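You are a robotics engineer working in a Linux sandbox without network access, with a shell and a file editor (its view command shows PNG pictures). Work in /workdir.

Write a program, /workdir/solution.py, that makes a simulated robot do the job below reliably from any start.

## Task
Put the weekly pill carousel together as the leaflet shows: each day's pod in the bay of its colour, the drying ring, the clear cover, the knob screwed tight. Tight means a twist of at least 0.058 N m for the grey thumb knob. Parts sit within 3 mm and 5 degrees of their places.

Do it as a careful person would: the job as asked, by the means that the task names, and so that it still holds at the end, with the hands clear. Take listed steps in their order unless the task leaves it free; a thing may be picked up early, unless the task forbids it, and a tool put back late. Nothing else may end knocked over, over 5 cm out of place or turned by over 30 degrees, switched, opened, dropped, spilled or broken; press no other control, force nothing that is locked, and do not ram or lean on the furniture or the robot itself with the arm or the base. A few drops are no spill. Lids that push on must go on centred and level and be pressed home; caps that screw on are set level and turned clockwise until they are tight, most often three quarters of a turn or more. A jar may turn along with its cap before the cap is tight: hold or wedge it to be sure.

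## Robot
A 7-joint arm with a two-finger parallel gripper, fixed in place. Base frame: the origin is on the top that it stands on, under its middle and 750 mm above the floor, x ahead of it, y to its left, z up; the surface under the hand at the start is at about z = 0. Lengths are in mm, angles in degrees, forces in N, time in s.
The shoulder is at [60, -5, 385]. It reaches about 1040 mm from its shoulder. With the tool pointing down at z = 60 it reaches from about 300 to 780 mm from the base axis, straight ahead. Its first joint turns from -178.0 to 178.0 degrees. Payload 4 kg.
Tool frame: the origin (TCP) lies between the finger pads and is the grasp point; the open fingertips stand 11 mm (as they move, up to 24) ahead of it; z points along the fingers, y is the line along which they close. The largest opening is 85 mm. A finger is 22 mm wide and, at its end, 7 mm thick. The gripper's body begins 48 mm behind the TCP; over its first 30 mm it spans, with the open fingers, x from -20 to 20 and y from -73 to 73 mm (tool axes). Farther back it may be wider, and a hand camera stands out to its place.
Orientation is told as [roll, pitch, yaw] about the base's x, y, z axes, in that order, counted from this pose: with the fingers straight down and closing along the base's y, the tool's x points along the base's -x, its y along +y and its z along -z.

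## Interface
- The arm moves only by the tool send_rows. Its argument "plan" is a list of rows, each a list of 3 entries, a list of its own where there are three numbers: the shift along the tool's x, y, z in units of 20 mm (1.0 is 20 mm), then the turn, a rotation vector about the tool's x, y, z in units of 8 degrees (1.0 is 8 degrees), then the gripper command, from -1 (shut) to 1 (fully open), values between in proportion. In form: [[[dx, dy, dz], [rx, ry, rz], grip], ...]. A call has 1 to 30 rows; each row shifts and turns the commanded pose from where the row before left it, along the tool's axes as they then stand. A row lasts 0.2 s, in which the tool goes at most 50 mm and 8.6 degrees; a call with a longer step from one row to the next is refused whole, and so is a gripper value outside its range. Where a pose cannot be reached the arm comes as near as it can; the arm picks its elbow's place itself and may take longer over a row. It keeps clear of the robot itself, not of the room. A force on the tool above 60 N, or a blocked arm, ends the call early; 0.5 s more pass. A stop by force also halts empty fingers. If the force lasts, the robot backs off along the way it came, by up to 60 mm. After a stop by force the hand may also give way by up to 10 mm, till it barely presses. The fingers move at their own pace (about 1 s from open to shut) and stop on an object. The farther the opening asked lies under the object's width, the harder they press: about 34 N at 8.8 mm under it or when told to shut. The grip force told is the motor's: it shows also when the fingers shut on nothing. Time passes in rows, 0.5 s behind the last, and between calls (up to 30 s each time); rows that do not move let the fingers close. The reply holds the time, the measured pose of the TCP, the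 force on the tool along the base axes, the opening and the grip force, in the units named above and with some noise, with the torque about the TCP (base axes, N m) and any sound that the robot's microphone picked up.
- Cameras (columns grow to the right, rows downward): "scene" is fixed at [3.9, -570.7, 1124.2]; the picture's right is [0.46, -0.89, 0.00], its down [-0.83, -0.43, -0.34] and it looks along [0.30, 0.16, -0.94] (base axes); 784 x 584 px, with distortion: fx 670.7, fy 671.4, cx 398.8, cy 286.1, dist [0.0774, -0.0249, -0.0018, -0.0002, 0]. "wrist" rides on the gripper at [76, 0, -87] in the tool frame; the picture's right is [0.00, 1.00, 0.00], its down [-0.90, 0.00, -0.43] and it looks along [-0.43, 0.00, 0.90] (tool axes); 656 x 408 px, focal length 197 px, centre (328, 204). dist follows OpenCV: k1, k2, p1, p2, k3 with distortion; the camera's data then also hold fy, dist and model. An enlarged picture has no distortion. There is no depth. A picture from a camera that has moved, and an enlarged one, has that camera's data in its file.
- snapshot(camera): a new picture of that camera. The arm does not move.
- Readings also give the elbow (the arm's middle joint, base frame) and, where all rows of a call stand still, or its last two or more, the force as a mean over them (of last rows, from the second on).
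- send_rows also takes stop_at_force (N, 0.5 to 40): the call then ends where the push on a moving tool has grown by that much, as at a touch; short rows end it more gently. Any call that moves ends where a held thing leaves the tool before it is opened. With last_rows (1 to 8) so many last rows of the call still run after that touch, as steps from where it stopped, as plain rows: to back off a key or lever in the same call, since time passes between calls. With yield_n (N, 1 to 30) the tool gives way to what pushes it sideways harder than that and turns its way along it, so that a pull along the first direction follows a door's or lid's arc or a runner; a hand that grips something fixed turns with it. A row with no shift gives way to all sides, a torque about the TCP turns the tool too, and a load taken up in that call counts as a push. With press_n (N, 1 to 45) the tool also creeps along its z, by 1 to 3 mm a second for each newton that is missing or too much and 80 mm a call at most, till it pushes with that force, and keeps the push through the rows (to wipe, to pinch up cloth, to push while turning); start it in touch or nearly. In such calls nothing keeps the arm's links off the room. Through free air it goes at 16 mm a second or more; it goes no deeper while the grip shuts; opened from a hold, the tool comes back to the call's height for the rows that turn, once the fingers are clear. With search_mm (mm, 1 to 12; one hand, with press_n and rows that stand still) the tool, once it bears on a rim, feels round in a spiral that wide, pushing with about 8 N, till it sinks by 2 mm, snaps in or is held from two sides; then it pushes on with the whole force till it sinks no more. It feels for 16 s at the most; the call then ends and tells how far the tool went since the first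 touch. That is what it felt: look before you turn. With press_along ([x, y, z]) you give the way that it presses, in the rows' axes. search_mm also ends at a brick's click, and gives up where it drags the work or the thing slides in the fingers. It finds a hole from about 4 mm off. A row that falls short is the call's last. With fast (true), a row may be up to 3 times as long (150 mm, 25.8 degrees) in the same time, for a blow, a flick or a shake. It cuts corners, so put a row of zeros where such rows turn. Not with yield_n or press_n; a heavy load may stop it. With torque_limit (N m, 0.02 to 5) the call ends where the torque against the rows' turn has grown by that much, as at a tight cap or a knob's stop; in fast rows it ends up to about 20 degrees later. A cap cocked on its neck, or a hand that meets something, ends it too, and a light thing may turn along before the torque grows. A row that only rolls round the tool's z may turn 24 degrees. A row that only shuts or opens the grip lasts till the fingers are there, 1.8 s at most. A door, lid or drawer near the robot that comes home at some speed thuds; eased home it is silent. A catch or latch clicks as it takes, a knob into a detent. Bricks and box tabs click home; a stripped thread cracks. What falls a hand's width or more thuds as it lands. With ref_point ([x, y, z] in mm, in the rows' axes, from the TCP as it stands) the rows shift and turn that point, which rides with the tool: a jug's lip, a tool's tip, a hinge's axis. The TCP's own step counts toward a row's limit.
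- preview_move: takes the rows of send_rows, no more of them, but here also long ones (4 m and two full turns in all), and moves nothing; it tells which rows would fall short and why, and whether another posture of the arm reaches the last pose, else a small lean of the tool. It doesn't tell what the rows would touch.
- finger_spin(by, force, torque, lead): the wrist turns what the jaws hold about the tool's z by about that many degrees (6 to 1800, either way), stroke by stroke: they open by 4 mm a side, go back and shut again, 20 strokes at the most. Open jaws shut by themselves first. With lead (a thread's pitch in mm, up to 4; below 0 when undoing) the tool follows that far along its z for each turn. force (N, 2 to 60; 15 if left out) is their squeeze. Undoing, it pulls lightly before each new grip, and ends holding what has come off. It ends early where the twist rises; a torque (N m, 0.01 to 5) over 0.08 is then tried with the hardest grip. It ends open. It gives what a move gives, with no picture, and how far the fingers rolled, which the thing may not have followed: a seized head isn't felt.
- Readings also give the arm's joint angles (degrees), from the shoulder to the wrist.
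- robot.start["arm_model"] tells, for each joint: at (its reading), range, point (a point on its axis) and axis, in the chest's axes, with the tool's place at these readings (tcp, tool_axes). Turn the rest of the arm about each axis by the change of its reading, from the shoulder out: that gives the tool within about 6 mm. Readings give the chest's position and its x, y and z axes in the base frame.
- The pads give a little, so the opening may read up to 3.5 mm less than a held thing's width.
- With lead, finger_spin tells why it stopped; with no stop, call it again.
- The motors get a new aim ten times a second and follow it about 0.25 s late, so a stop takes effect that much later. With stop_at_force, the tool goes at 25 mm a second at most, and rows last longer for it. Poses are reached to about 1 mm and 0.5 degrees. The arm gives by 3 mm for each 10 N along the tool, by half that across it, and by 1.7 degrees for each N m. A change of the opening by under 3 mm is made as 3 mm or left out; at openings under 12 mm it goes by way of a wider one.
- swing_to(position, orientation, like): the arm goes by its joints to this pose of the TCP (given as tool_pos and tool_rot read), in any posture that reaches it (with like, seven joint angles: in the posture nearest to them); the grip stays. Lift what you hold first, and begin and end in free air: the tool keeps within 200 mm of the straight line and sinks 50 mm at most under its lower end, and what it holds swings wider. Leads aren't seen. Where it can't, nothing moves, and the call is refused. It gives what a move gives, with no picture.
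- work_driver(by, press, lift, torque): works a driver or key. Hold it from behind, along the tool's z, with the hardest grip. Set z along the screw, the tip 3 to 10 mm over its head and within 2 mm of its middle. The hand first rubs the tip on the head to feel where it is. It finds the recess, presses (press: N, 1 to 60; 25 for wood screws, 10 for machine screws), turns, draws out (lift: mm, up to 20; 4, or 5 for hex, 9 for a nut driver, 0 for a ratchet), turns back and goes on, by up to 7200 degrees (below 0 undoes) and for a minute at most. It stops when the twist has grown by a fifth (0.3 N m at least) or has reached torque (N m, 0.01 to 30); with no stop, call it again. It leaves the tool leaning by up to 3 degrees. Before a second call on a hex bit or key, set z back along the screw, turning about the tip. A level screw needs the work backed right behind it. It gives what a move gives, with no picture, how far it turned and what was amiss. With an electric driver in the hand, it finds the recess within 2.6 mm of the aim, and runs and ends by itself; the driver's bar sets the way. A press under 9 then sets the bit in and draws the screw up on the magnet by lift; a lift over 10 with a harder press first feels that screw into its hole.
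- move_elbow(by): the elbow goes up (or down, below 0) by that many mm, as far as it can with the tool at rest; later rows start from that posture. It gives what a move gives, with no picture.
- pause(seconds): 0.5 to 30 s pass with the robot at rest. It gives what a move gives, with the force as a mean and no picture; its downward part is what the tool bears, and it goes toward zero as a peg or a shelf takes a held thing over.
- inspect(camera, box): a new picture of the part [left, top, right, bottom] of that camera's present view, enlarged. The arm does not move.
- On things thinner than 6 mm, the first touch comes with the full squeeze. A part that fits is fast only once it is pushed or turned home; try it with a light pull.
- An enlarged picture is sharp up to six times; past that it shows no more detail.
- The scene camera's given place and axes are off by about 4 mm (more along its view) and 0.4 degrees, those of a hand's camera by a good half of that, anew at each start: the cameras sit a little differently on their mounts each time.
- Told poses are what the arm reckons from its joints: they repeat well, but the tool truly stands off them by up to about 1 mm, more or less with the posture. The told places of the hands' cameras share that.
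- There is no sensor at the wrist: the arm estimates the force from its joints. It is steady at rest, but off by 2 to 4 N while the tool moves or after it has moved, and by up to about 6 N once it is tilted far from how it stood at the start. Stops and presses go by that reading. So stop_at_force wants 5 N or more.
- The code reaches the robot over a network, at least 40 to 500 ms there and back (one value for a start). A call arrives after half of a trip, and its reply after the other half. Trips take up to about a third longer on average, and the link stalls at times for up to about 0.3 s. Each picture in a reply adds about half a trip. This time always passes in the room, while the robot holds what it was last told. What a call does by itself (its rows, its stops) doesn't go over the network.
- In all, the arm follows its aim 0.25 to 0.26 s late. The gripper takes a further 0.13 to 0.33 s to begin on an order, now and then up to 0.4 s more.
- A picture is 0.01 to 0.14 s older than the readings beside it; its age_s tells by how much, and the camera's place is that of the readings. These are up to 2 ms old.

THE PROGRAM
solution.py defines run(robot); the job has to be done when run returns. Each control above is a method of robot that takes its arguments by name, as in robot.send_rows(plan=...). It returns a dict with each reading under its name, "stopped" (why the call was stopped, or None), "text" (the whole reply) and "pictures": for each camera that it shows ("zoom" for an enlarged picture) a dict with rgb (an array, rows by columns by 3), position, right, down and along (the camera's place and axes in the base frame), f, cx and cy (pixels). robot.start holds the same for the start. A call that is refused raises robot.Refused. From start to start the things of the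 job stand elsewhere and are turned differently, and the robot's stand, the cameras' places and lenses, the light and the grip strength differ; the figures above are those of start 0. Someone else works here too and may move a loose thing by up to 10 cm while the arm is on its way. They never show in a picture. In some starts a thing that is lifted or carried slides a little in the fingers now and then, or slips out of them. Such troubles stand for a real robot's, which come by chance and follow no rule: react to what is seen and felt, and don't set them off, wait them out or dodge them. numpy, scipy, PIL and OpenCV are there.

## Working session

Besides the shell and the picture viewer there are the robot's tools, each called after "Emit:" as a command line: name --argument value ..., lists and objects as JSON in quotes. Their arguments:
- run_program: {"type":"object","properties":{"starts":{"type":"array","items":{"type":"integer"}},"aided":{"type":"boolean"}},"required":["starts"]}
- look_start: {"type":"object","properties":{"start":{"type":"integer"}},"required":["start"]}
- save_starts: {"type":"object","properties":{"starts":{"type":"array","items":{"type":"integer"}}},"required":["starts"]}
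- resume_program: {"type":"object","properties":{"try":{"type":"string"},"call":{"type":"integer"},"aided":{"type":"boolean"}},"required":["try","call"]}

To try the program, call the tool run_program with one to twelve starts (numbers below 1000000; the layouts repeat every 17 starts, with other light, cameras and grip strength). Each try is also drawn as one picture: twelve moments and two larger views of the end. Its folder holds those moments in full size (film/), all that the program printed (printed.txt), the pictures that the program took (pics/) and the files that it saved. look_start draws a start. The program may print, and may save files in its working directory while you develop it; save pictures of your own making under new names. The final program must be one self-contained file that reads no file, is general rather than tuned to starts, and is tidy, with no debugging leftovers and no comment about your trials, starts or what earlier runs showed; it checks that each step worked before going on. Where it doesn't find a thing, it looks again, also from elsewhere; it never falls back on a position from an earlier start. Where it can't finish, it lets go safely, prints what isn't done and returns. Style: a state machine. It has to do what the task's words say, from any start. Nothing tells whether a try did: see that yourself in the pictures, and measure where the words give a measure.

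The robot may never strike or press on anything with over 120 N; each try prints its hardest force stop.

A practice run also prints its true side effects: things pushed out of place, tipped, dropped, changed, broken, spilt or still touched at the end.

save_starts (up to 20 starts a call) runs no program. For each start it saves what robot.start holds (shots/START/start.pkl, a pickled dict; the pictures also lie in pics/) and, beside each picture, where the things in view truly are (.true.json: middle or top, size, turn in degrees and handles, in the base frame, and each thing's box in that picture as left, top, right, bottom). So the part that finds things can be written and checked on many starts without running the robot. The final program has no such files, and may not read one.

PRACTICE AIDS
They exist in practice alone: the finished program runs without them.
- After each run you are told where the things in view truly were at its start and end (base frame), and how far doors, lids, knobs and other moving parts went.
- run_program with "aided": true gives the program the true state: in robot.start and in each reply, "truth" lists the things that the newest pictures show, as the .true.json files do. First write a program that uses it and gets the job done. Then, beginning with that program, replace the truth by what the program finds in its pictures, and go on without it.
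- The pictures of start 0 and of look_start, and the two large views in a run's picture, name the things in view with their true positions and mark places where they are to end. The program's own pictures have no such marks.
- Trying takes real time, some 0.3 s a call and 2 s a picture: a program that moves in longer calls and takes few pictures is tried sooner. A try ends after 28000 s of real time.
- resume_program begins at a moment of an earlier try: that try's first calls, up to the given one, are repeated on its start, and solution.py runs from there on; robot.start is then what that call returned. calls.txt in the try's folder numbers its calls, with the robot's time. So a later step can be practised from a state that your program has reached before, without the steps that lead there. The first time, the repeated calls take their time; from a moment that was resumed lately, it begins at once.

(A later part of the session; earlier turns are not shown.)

View /workdir/v/leaf.png

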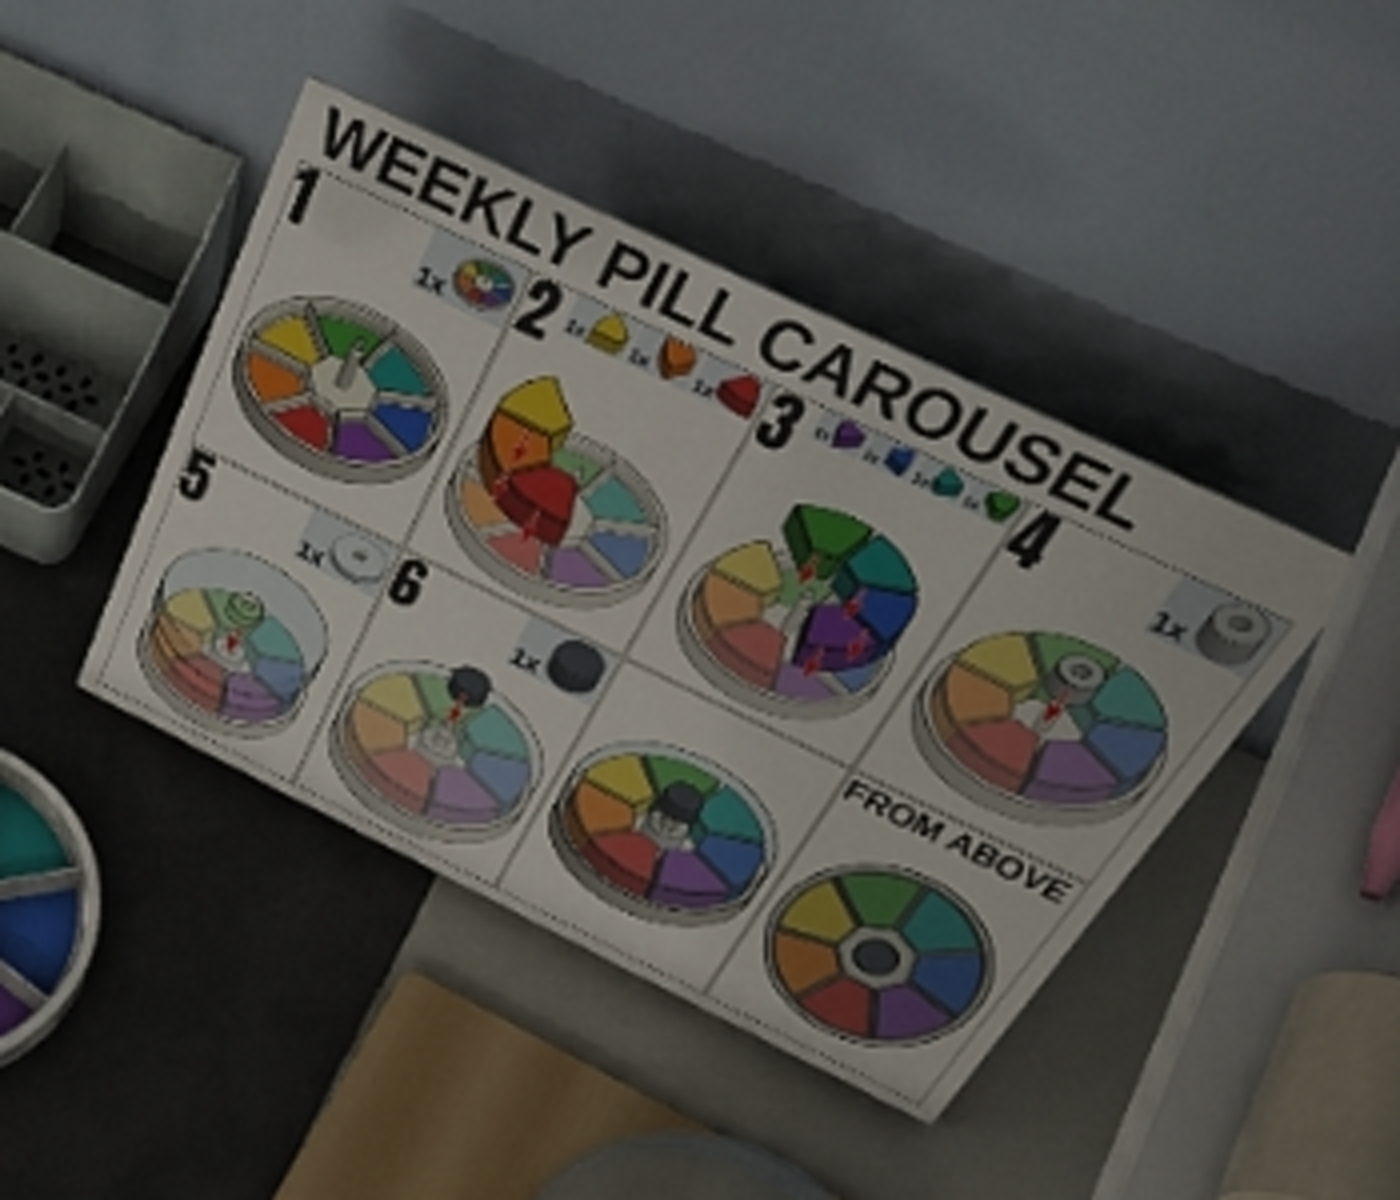

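View /workdir/v/m0.png

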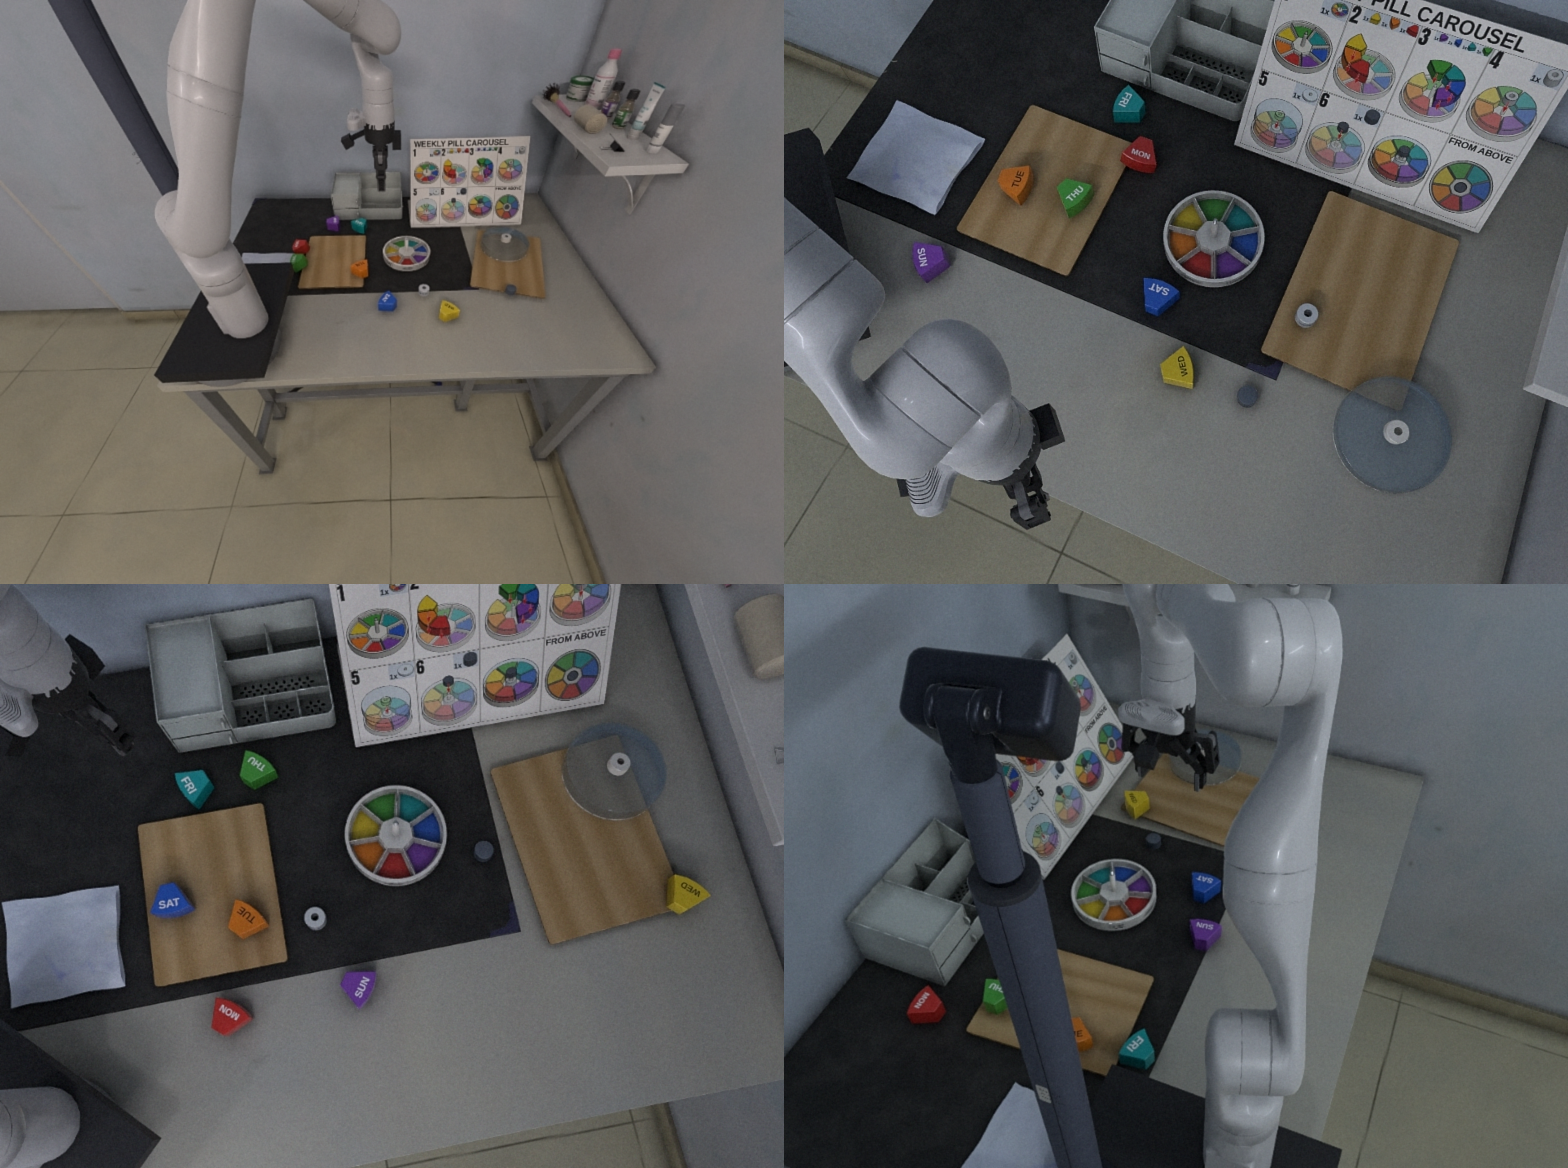

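View /workdir/v/m1.png

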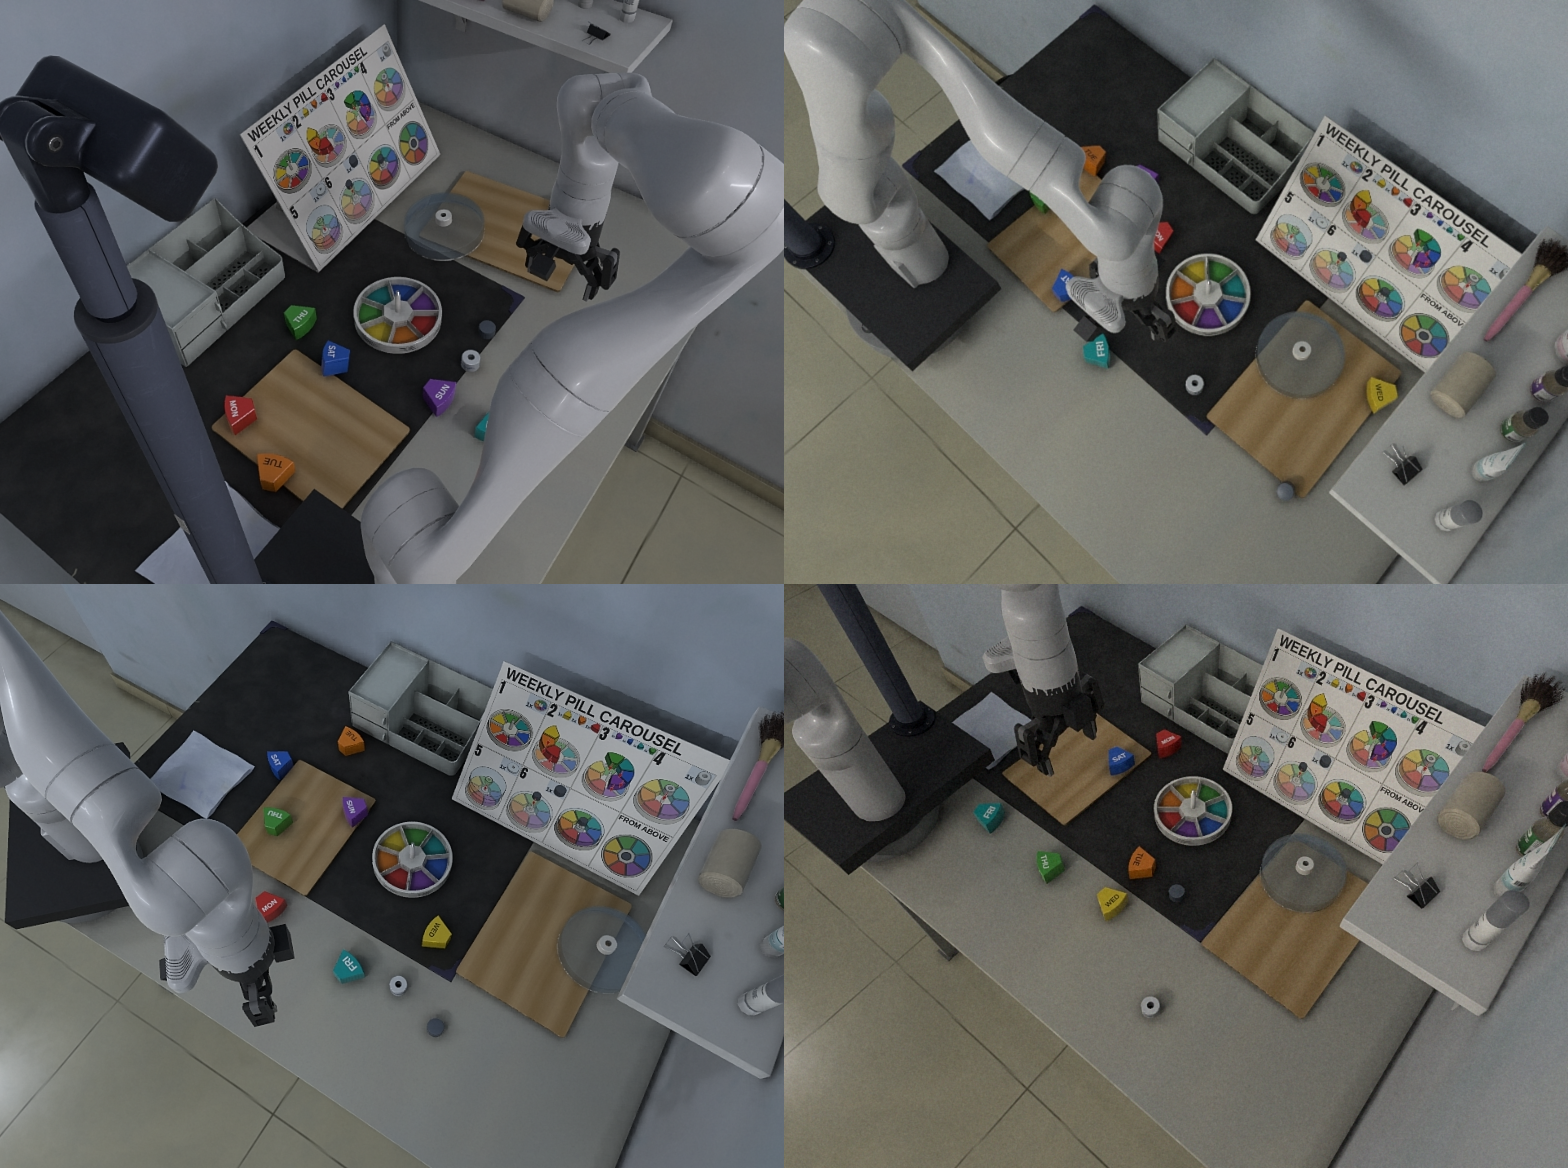

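View /workdir/v/m2.png

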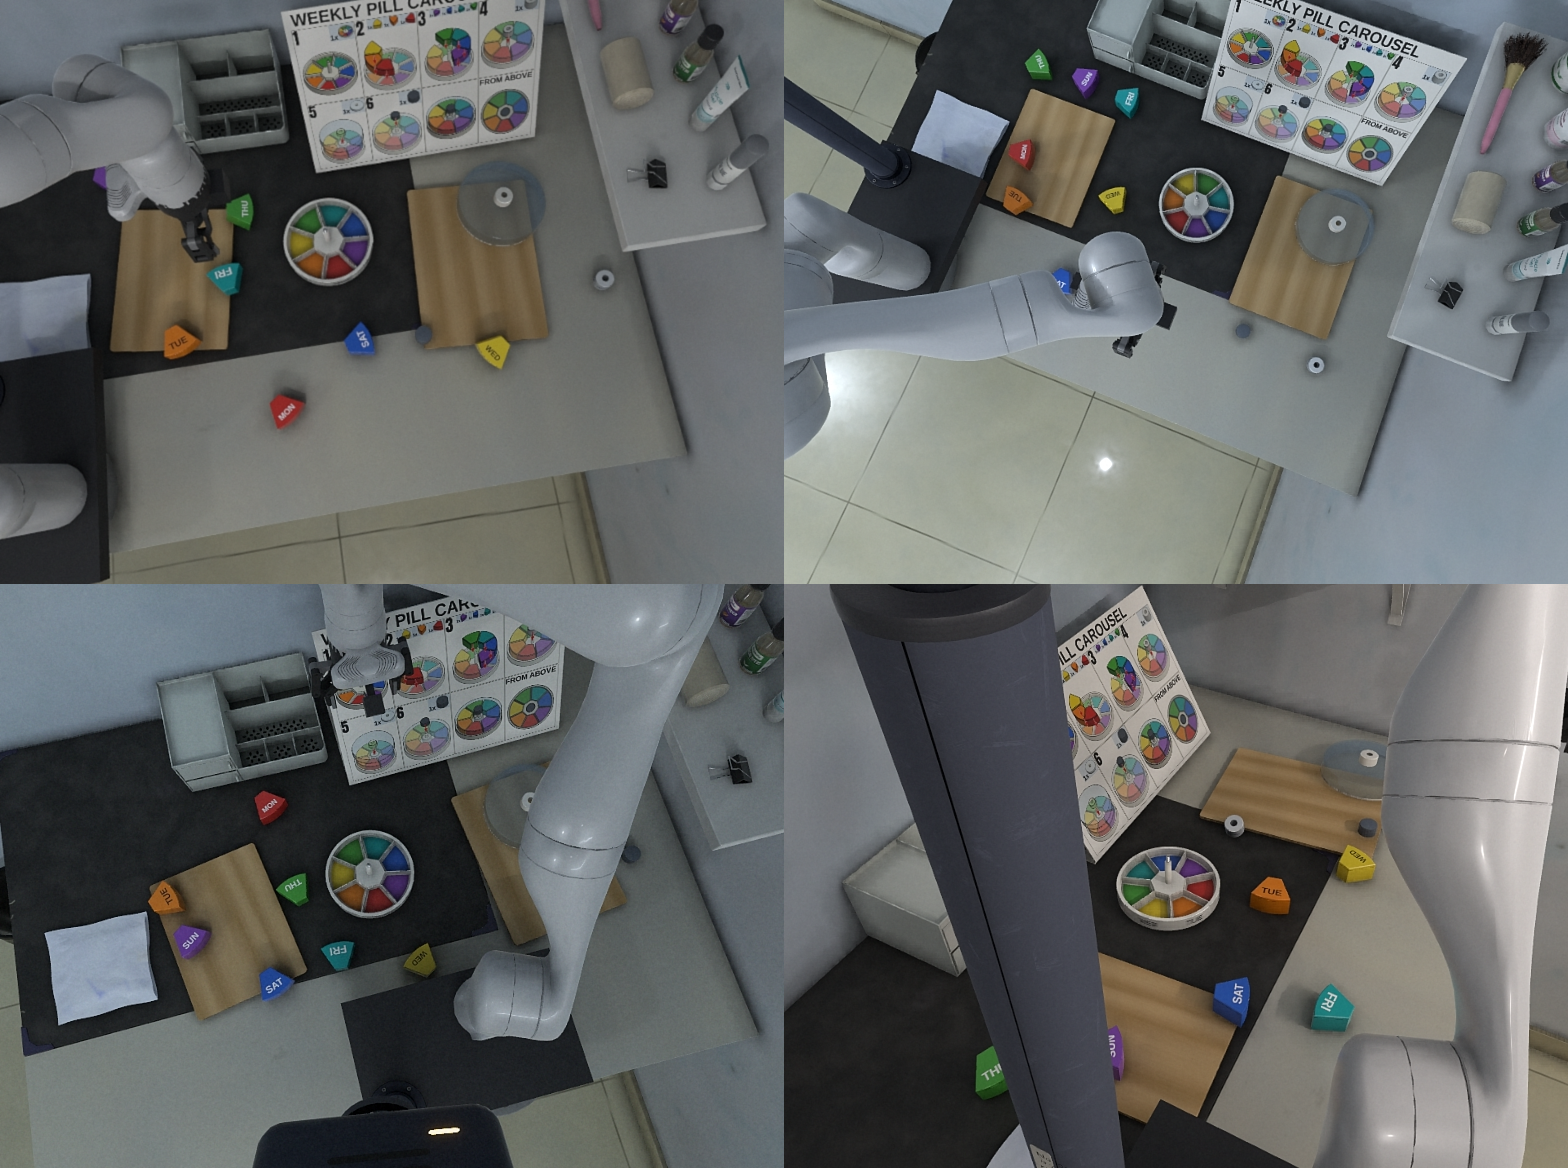

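View /workdir/v/m3.png

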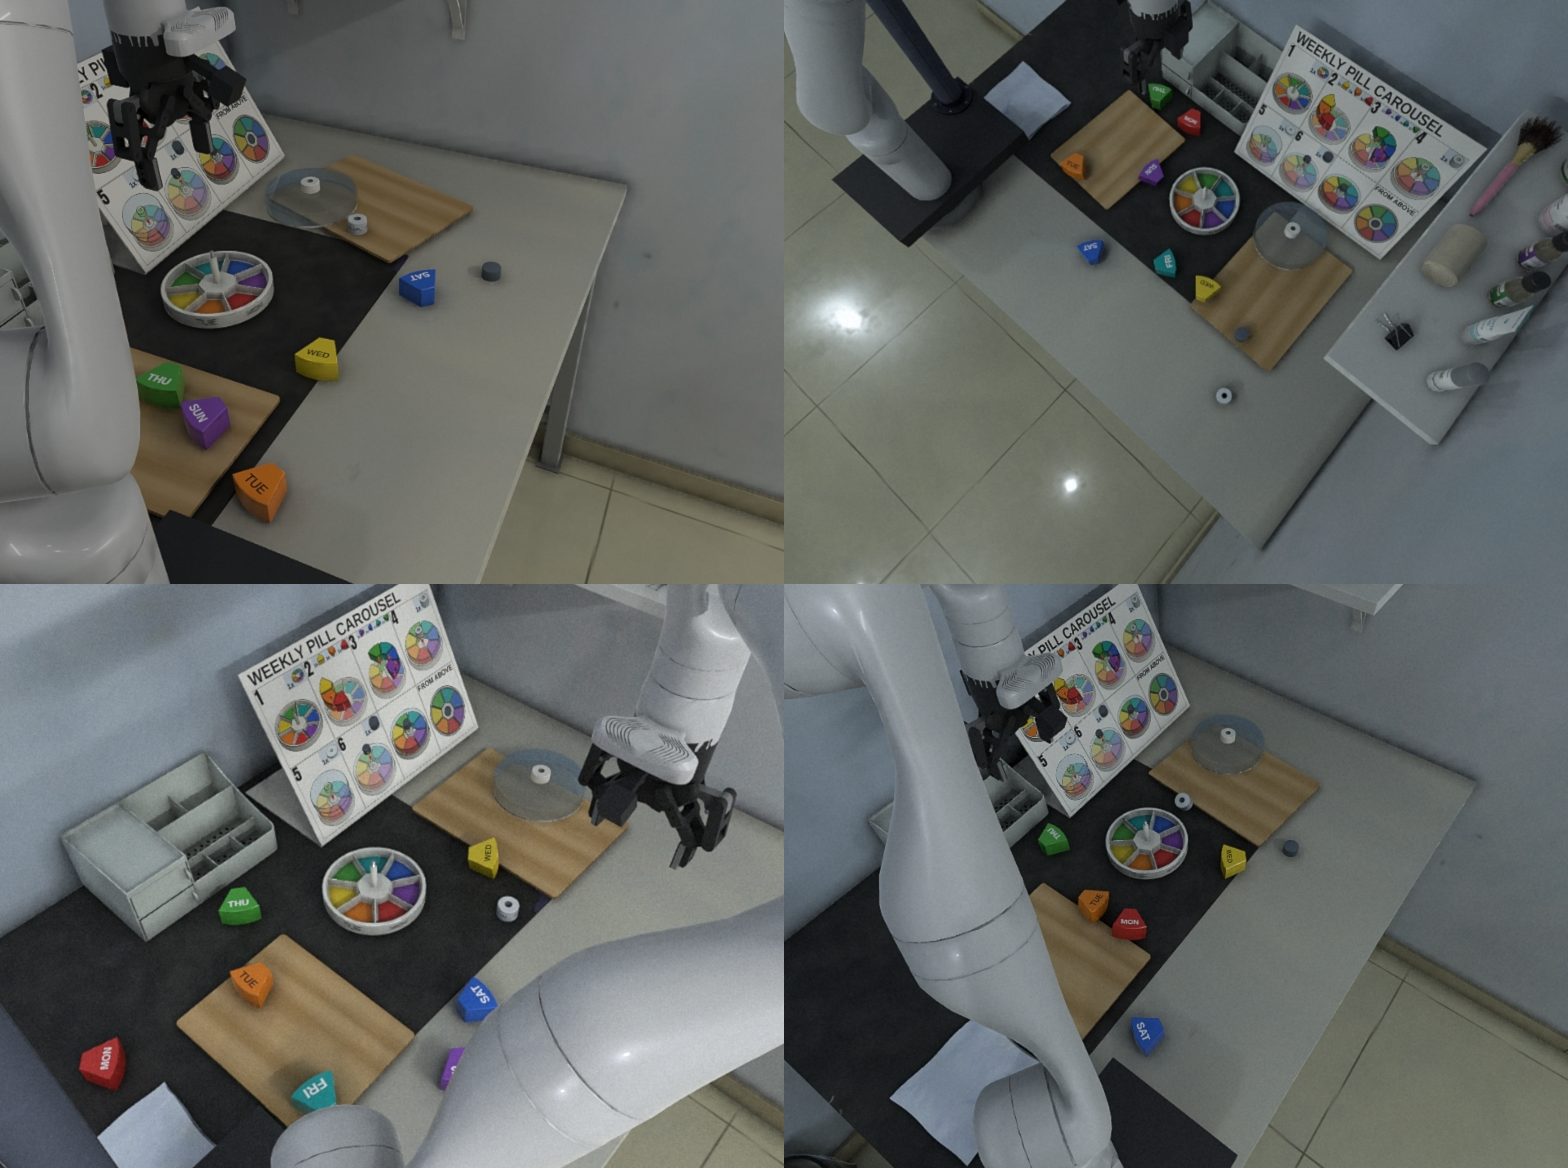

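```bash
cd /workdir; mkdir -p dev; cat > dev/lib0.py <<'EOF'
import numpy as np, pickle, time
from scipy.spatial.transform import Rotation as Rot
R0=np.diag([-1.,1.,-1.])
def rpy2R(r): return Rot.from_euler('xyz',r,degrees=True).as_matrix()@R0
def R2rpy(R): return Rot.from_matrix(R@R0).as_euler('xyz',degrees=True)
def Rz(a): return Rot.from_euler('z',a,degrees=True).as_matrix()
class Arm:
    def __init__(s,robot):
        s.r=robot; s.last=robot.start; s.grip=1.0; s.log=[]
    @property
    def p(s): return np.array(s.last['tool_pos'],float)
    @property
    def R(s): return rpy2R(s.last['tool_rot'])
    def rows(s,p,R,step=40,p0=None,Ra=None):
        p0=s.p if p0 is None else p0; Ra=s.R if Ra is None else Ra
        rv=Rot.from_matrix(Ra.T@R).as_rotvec()
        n=int(max(1,np.ceil(np.linalg.norm(p-p0)/step),np.ceil(np.degrees(np.linalg.norm(rv))/8)))
        out=[];Rc=Ra
        for i in range(n):
            out.append([(Rc.T@(p-p0)/n/20).tolist(),(np.degrees(rv)/n/8).tolist(),s.grip])
            Rc=Rc@Rot.from_rotvec(rv/n).as_matrix()
        return out
    def move(s,p,R,step=40,**kw):
        rows=s.rows(np.array(p,float),R,step)
        for i in range(0,len(rows),30):
            s.last=s.r.send_rows(plan=rows[i:i+30],**kw)
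            if s.last['stopped']: print('STOP',s.last['stopped']);break
        return s.last
    def setgrip(s,w):
        s.grip=float(np.clip(w/42.5-1,-1,1))
        s.last=s.r.send_rows(plan=[[[0,0,0],[0,0,0],s.grip]])
        return s.last
def proj(c,P):
    d=np.asarray(P,float)-c['position']
    z=d@c['along']
    return np.stack([c['cx']+c['f']*(d@c['right'])/z,c['cy']+c.get('fy',c['f'])*(d@c['down'])/z],-1)
EOF
cat dev/lib0.py - > solution.py <<'EOF'
def run(robot):
    a=Arm(robot)
    T={t['name']:t for t in robot.start['truth']} if isinstance(robot.start['truth'],list) else None
    print(robot.start['truth'])
    print([m for m in dir(robot) if not m.startswith('_')])
    out=[]
    def zoom(name,P,rad):
        t=time.time()
        s=robot.snapshot(camera='wrist'); c=s['pictures']['wrist']
        u=proj(c,P); r=rad*c['f']/((np.array(P)-c['position'])@c['along'])
        t1=time.time()
        z=robot.inspect(camera='wrist',box=[int(u[0]-r),int(u[1]-r),int(u[0]+r),int(u[1]+r)])
        print(name,u,r,t1-t,time.time()-t1,s.get('clock'),z.get('clock'),{k:(v.shape if k=='rgb' else v) for k,v in z['pictures']['zoom'].items()})
        if not out: print(s['text'],s.keys(),z['text'],z.keys())
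        out.append((name,c,z['pictures']['zoom']))
    for name,rad,h in [('pill carousel base',100,130),('monday pod',45,70),('drying ring',30,60),('clear cover',100,110),('grey thumb knob',30,70)]:
        P=np.array(T[name]['centre'])
        yaw=np.degrees(np.arctan2(P[1],P[0]))
        R=rpy2R([0,0,yaw])
        back=-R[:,0]*(-60 if np.hypot(*P[:2])>750 else 0)
        t=time.time()
        r=a.move(np.array([P[0],P[1],180])+back,R)
        print(time.time()-t, r['text'], list(r['pictures']))
        r=a.move(np.array([P[0],P[1],h])+back,R)
        zoom(name,P,rad)
        R2=rpy2R([0,-35,yaw])
        r=a.move(P-R2[:,2]*(h+10)+np.array([0,0,0]),R2)
        print(r['text'])
        zoom(name,P,rad)
        if np.hypot(*P[:2])<700:
            R2=rpy2R([0,25,yaw])
            r=a.move(np.array([P[0],P[1],180]),R)
            r=a.move(P+np.array([0,0,h+100])-R2@np.array([76,0,-87]),R2)
            zoom(name,P,rad)
        r=a.move(np.array([P[0],P[1],180])+back,R)
    pickle.dump(out,open('out.pkl','wb'))
EOF
```

```text
(no output)
```

Emit:
run_program --starts '[0]' --aided true

```text
start 0: the program ran to its end; ended at 57 s after 52 calls; force stops 0; side effects: none; picture: runs/002_start0/film.png
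truly, at the start (base frame, mm): pill carousel base middle [394.0, -383.0, 40.0], turned -90.0 degrees; monday pod middle [251.0, -367.0, 17.0], turned 64.0 degrees; tuesday pod middle [252.0, -190.0, 26.0], turned 177.0 degrees; wednesday pod middle [204.0, -718.0, 26.0], turned 35.0 degrees; thursday pod middle [348.0, -185.0, 26.0], turned 18.0 degrees; friday pod middle [518.0, -204.0, 17.0], turned 27.0 degrees; saturday pod middle [131.0, -244.0, 17.0], turned 118.0 degrees; sunday pod middle [426.0, -55.0, 26.0], turned 161.0 degrees; drying ring middle [181.0, -397.0, 12.0], turned -102.0 degrees; clear cover middle [376.0, -753.0, 31.0], turned 114.0 degrees; grey thumb knob middle [200.0, -801.0, 15.0], turned -29.0 degrees; upper organiser drawer middle [660.0, -148.0, 67.0], slid to 0.0 (shut 0.0, open 130.0); desk organiser middle [663.0, -230.0, 55.0], turned -90.0 degrees; lower organiser drawer middle [659.0, -148.0, 17.0], slid to 1.5 (shut 0.0, open 130.0); pod board middle [335.0, -120.0, 5.0], turned -90.0 degrees
truly, at the end (base frame, mm): pill carousel base middle [394.0, -383.0, 40.0], turned -90.0 degrees; monday pod middle [251.0, -367.0, 17.0], turned 64.0 degrees; tuesday pod middle [252.0, -190.0, 26.0], turned 177.0 degrees; wednesday pod middle [204.0, -718.0, 26.0], turned 35.0 degrees; thursday pod middle [348.0, -185.0, 26.0], turned 18.0 degrees; friday pod middle [518.0, -204.0, 17.0], turned 27.0 degrees; sunday pod middle [426.0, -55.0, 26.0], turned 161.0 degrees; clear cover middle [376.0, -753.0, 31.0], turned 114.0 degrees; grey thumb knob middle [200.0, -801.0, 15.0], turned -29.0 degrees; cover board middle [316.0, -688.0, 5.0], turned -93.0 degrees; binder clip middle [250.0, -828.0, 398.0], turned -10.0 degrees;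 binder clip jaw middle [249.0, -835.0, 406.0], turned to -0.0 degrees (shut 0.0, open 40.0); glue stick middle [230.0, -910.0, 439.0], turned 180.0 degrees; muscle gel tube middle [310.0, -910.0, 446.0], turned 180.0 degrees; carousel leaflet middle [615.0, -608.0, 134.0], turned -92.0 degrees
truly, parts that move: upper organiser drawer slides from 0 (shut) to 130 (open) mm: 0 at the start, 0 to 0 on the way, 0 at the end; lower organiser drawer slides from 0 (shut) to 130 (open) mm: 1.5 at the start, 1.5 to 1.5 on the way, 1.5 at the end; binder clip jaw turns from 0 (shut) to 40 (open) degrees: -0 at the start, -0 to -0 on the way, -0 at the end
)}
clock: 45.7
tool_pos: [345.6, -692.2, 129.6]
tool_rot: [-0.3, -34.9, -63.5]
contact_force: [-0.3, -0.6, 0.5]
torque: [0.04, -0.01, 0.11]
width: 85.2
finger_force: 0.0
joint angles: [-99.1, 83.4, -76.6, 77.4, -72.2, -53.8, -51.6]
elbow: [-15.9, -410.0, 440.1]
joints allow a turn about the tool's z of: [170.0, -230.0]
chest position: [-0.1, -0.0, 384.8]
chest axes: [[1.0, 0.0, 0.0], [0.0, 1.0, 0.0], [0.0, 0.0, 1.0]]
clear cover [328.7446268  183.94698105] 89.67625685924207 0.42257189750671387 0.3972172737121582 None None {'position': array([ 296. , -592.1,  158.6]), 'right': array([ 0.8964,  0.4434, -0.0032]), 'down': array([ 0.2214, -0.4413,  0.8696]), 'along': array([ 0.3842, -0.7802, -0.4937]), 'f': 448.4, 'cx': 326.9, 'cy': 250.7, 'age_s': 0.105, 'rgb': (408, 656, 3)}
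1.154219150543213 clock: 49.9
tool_pos: [294.0, -711.1, 174.2]
tool_rot: [0.1, -3.7, -67.5]
contact_force: [1.0, 0.0, 0.2]
torque: [-0.15, 0.24, -0.05]
width: 85.2
finger_force: 0.0
joint angles: [-71.9, 83.3, -90.6, 2.1, -89.9, -93.0, 2.3]
elbow: [179.1, -400.2, 440.0]
out of reach, approached as far as the arm can: row 2 (row 2: joint 4 at its end (1 is at the shoulder); short by 11.0 mm and 1.0 degrees)
joints allow a turn about the tool's z of: [170.0, -170.0]
chest position: [-0.1, -0.0, 384.8]
chest axes: [[1.0, 0.0, 0.0], [0.0, 1.0, 0.0], [0.0, 0.0, 1.0]] []
grey thumb knob [276.98720499 232.33781838] 25.205975879405997 0.4033071994781494 0.3581066131591797 None None {'position': array([ 213.8, -650.2,  206.6]), 'right': array([0.9496, 0.3131, 0.0018]), 'down': array([ 0.2762, -0.8404,  0.4663]), 'along': array([ 0.1475, -0.4423, -0.8847]), 'f': 1605.3, 'cx': 748.2, 'cy': -24.5, 'age_s': 0.112, 'rgb': (408, 656, 3)}
clock: 55.1
tool_pos: [189.5, -756.1, 81.0]
tool_rot: [0.2, -34.8, -76.2]
contact_force: [-1.1, -0.5, 0.4]
torque: [0.07, 0.02, 0.06]
width: 85.2
finger_force: 0.1
joint angles: [-110.2, 101.1, -97.3, 71.9, -55.3, -65.8, -40.9]
elbow: [-94.8, -383.9, 310.1]
joints allow a turn about the tool's z of: [170.0, -230.0]
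chest position: [-0.1, -0.0, 384.8]
chest axes: [[1.0, 0.0, 0.0], [0.0, 1.0, 0.0], [0.0, 0.0, 1.0]]
grey thumb knob [327.41902271 199.04457594] 32.0645337729306 0.644519567489624 0.3394911289215088 None None {'position': array([ 162.7, -647.9,  110.2]), 'right': array([0.9712, 0.2383, 0.0026]), 'down': array([ 0.1159, -0.482 ,  0.8685]), 'along': array([ 0.2081, -0.8432, -0.4957]), 'f': 1234.8, 'cx': 334.3, 'cy': 238.5, 'age_s': 0.097, 'rgb': (408, 656, 3)}
```

```bash
cd /workdir; ls runs/002_start0 runs/002_start0/pics | head -60; sed -n 2,45p runs/002_start0/printed.txt | cut -c1-600; head -12 runs/002_start0/calls.txt | cut -c1-200; python3 -c "
import pickle,cv2,numpy as np
o=pickle.load(open('runs/002_start0/out.pkl','rb'))
ims=[z['rgb'][:,:,::-1] for n,c,z in o]
print([n for n,c,z in o])
cv2.imwrite('v/a.png',np.vstack([np.hstack(ims[0:3]),np.hstack(ims[3:6]),np.hstack(ims[6:9])]))
cv2.imwrite('v/b.png',np.vstack([np.hstack(ims[9:11]),np.hstack(ims[11:13]),np.hstack([o[0][1]['rgb'][:,:,::-1],o[3][1]['rgb'][:,:,::-1]])]))
"
```

```text
runs/002_start0:
calls.txt
film
film.png
out.pkl
pics
printed.txt
solution.py

runs/002_start0/pics:
000_scene.json
000_scene.png
000_wrist.json
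000_wrist.png
003_wrist.json
003_wrist.png
004_zoom.json
004_zoom.png
007_wrist.json
007_wrist.png
008_zoom.json
008_zoom.png
012_wrist.json
012_wrist.png
013_zoom.json
013_zoom.png
018_wrist.json
018_wrist.png
019_zoom.json
019_zoom.png
021_wrist.json
021_wrist.png
022_zoom.json
022_zoom.png
026_wrist.json
026_wrist.png
027_zoom.json
027_zoom.png
032_wrist.json
032_wrist.png
033_zoom.json
033_zoom.png
035_wrist.json
035_wrist.png
036_zoom.json
036_zoom.png
040_wrist.json
040_wrist.png
041_zoom.json
041_zoom.png
046_wrist.json
046_wrist.png
047_zoom.json
047_zoom.png
049_wrist.json
049_wrist.png
050_zoom.json
050_zoom.png
055_wrist.json
055_wrist.png
['Refused', 'start']
1.3586208820343018 clock: 3.0
tool_pos: [394.5, -381.8, 180.4]
tool_rot: [-0.1, -0.1, -44.1]
contact_force: [0.1, 0.8, 0.6]
torque: [-0.32, 0.06, 0.03]
width: 85.2
finger_force: 0.1
joint angles: [-23.0, 47.0, 44.0, 92.8, -37.7, 55.9, -144.4]
elbow: [343.0, -128.1, 669.2]
joints allow a turn about the tool's z of: [50.0, -360.0]
chest position: [-0.1, -0.0, 384.8]
chest axes: [[1.0, 0.0, 0.0], [0.0, 1.0, 0.0], [0.0, 0.0, 1.0]] []
pill carousel base [328.05630505 193.79884988] 102.335598017863 0.43521952629089355 0.3188755512237549 None None {'position': array([ 341. , -331.3,  217.6]), 'right': array([ 0.6963,  0.7178, -0.0016]), 'down': array([ 0.6482, -0.6277,  0.4312]), 'along': array([ 0.3084, -0.3013, -0.9023]), 'f': 391.5, 'cx': 329.0, 'cy': 224.9, 'age_s': 0.099, 'rgb': (408, 656, 3)}
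taken dict_keys(['stopped', 'text', 'taken', 'truth', 'pictures']) 1.99 times; it has an f, cx and cy of its own dict_keys(['stopped', 'text', '1.99 times; it has an f, cx and cy of its own', 'truth', 'pictures'])
clock: 8.1
tool_pos: [335.6, -326.9, 153.9]
tool_rot: [0.2, -34.7, -44.7]
contact_force: [1.2, -0.2, -0.2]
torque: [-0.02, 0.1, 0.09]
width: 85.2
finger_force: 0.1
joint angles: [-87.4, 48.7, -47.6, 142.0, -35.4, -43.2, -127.0]
elbow: [67.0, -313.0, 666.1]
joints allow a turn about the tool's z of: [100.0, -360.0]
chest position: [-0.1, -0.0, 384.8]
chest axes: [[1.0, 0.0, 0.0], [0.0, 1.0, 0.0], [0.0, 0.0, 1.0]]
pill carousel base [328.52720824 180.3668598 ] 82.61380156164864 0.5673518180847168 0.31978702545166016 None None {'position': array([ 256.3, -248.5,  183.1]), 'right': array([0.7025, 0.7117, 0.0032]), 'down': array([ 0.3516, -0.3511,  0.8678]), 'along': array([ 0.6187, -0.6086, -0.4968]), 'f': 486.4, 'cx': 328.0, 'cy': 264.6, 'age_s': 0.102, 'rgb': (408, 656, 3)}
pill carousel base [326.97599903 201.38303265] 85.48800482035871 0.539769172668457 0.3006412982940674 None None {'position': array([ 395.4, -384.3,  270.2]), 'right': array([0.6992, 0.7149, 0.0046]), 'down': array([ 0.7149, -0.6992,  0.0063]), 'along': array([ 0.0076, -0.0012, -1.    ]), 'f': 469.4, 'cx': 331.6, 'cy': 212.4, 'age_s': 0.112, 'rgb': (408, 656, 3)}
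0.6370720863342285 clock: 17.5
tool_pos: [250.2, -366.9, 179.6]
tool_rot: [0.1, -0.1, -55.7]
contact_force: [0.5, -0.1, 0.5]
torque: [-0.13, 0.11, 0.26]
width: 85.2
finger_force: 0.1
joint angles: [-106.3, 68.6, -85.3, 109.5, -108.9, -78.7, -56.1]
elbow: [-59.9, -370.9, 544.1]
joints allow a turn about the tool's z of: [170.0, -240.0]
chest position: [-0.1, -0.0, 384.8]
chest axes: [[1.0, 0.0, 0.0], [0.0, 1.0, 0.0], [0.0, 0.0, 1.0]] []
monday pod [329.08113285 211.00906268] 55.36384425418493 0.5373439788818359 0.30365467071533203 None None {'position': array([ 208.6, -306.7,  158.9]), 'right': array([8.257e-01, 5.642e-01, 6.000e-04]), 'down': array([ 0.5095, -0.746 ,  0.4288]), 'along': array([ 0.2424, -0.3537, -0.9034]), 'f': 723.1, 'cx': 326.2, 'cy': 180.1, 'age_s': 0.085, 'rgb': (408, 656, 3)}
clock: 21.7
tool_pos: [230.2, -337.1, 80.4]
1 3.0 s send_rows
2 4.0 s send_rows
3 4.1 s snapshot
4 4.2 s inspect
5 8.1 s send_rows
6 8.1 s snapshot
7 8.2 s inspect
8 12.4 s send_rows
9 13.8 s send_rows
10 13.8 s snapshot
11 14.0 s inspect
12 16.1 s send_rows
['pill carousel base', 'pill carousel base', 'pill carousel base', 'monday pod', 'monday pod', 'monday pod', 'drying ring', 'drying ring', 'drying ring', 'clear cover', 'clear cover', 'grey thumb knob', 'grey thumb knob']
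```

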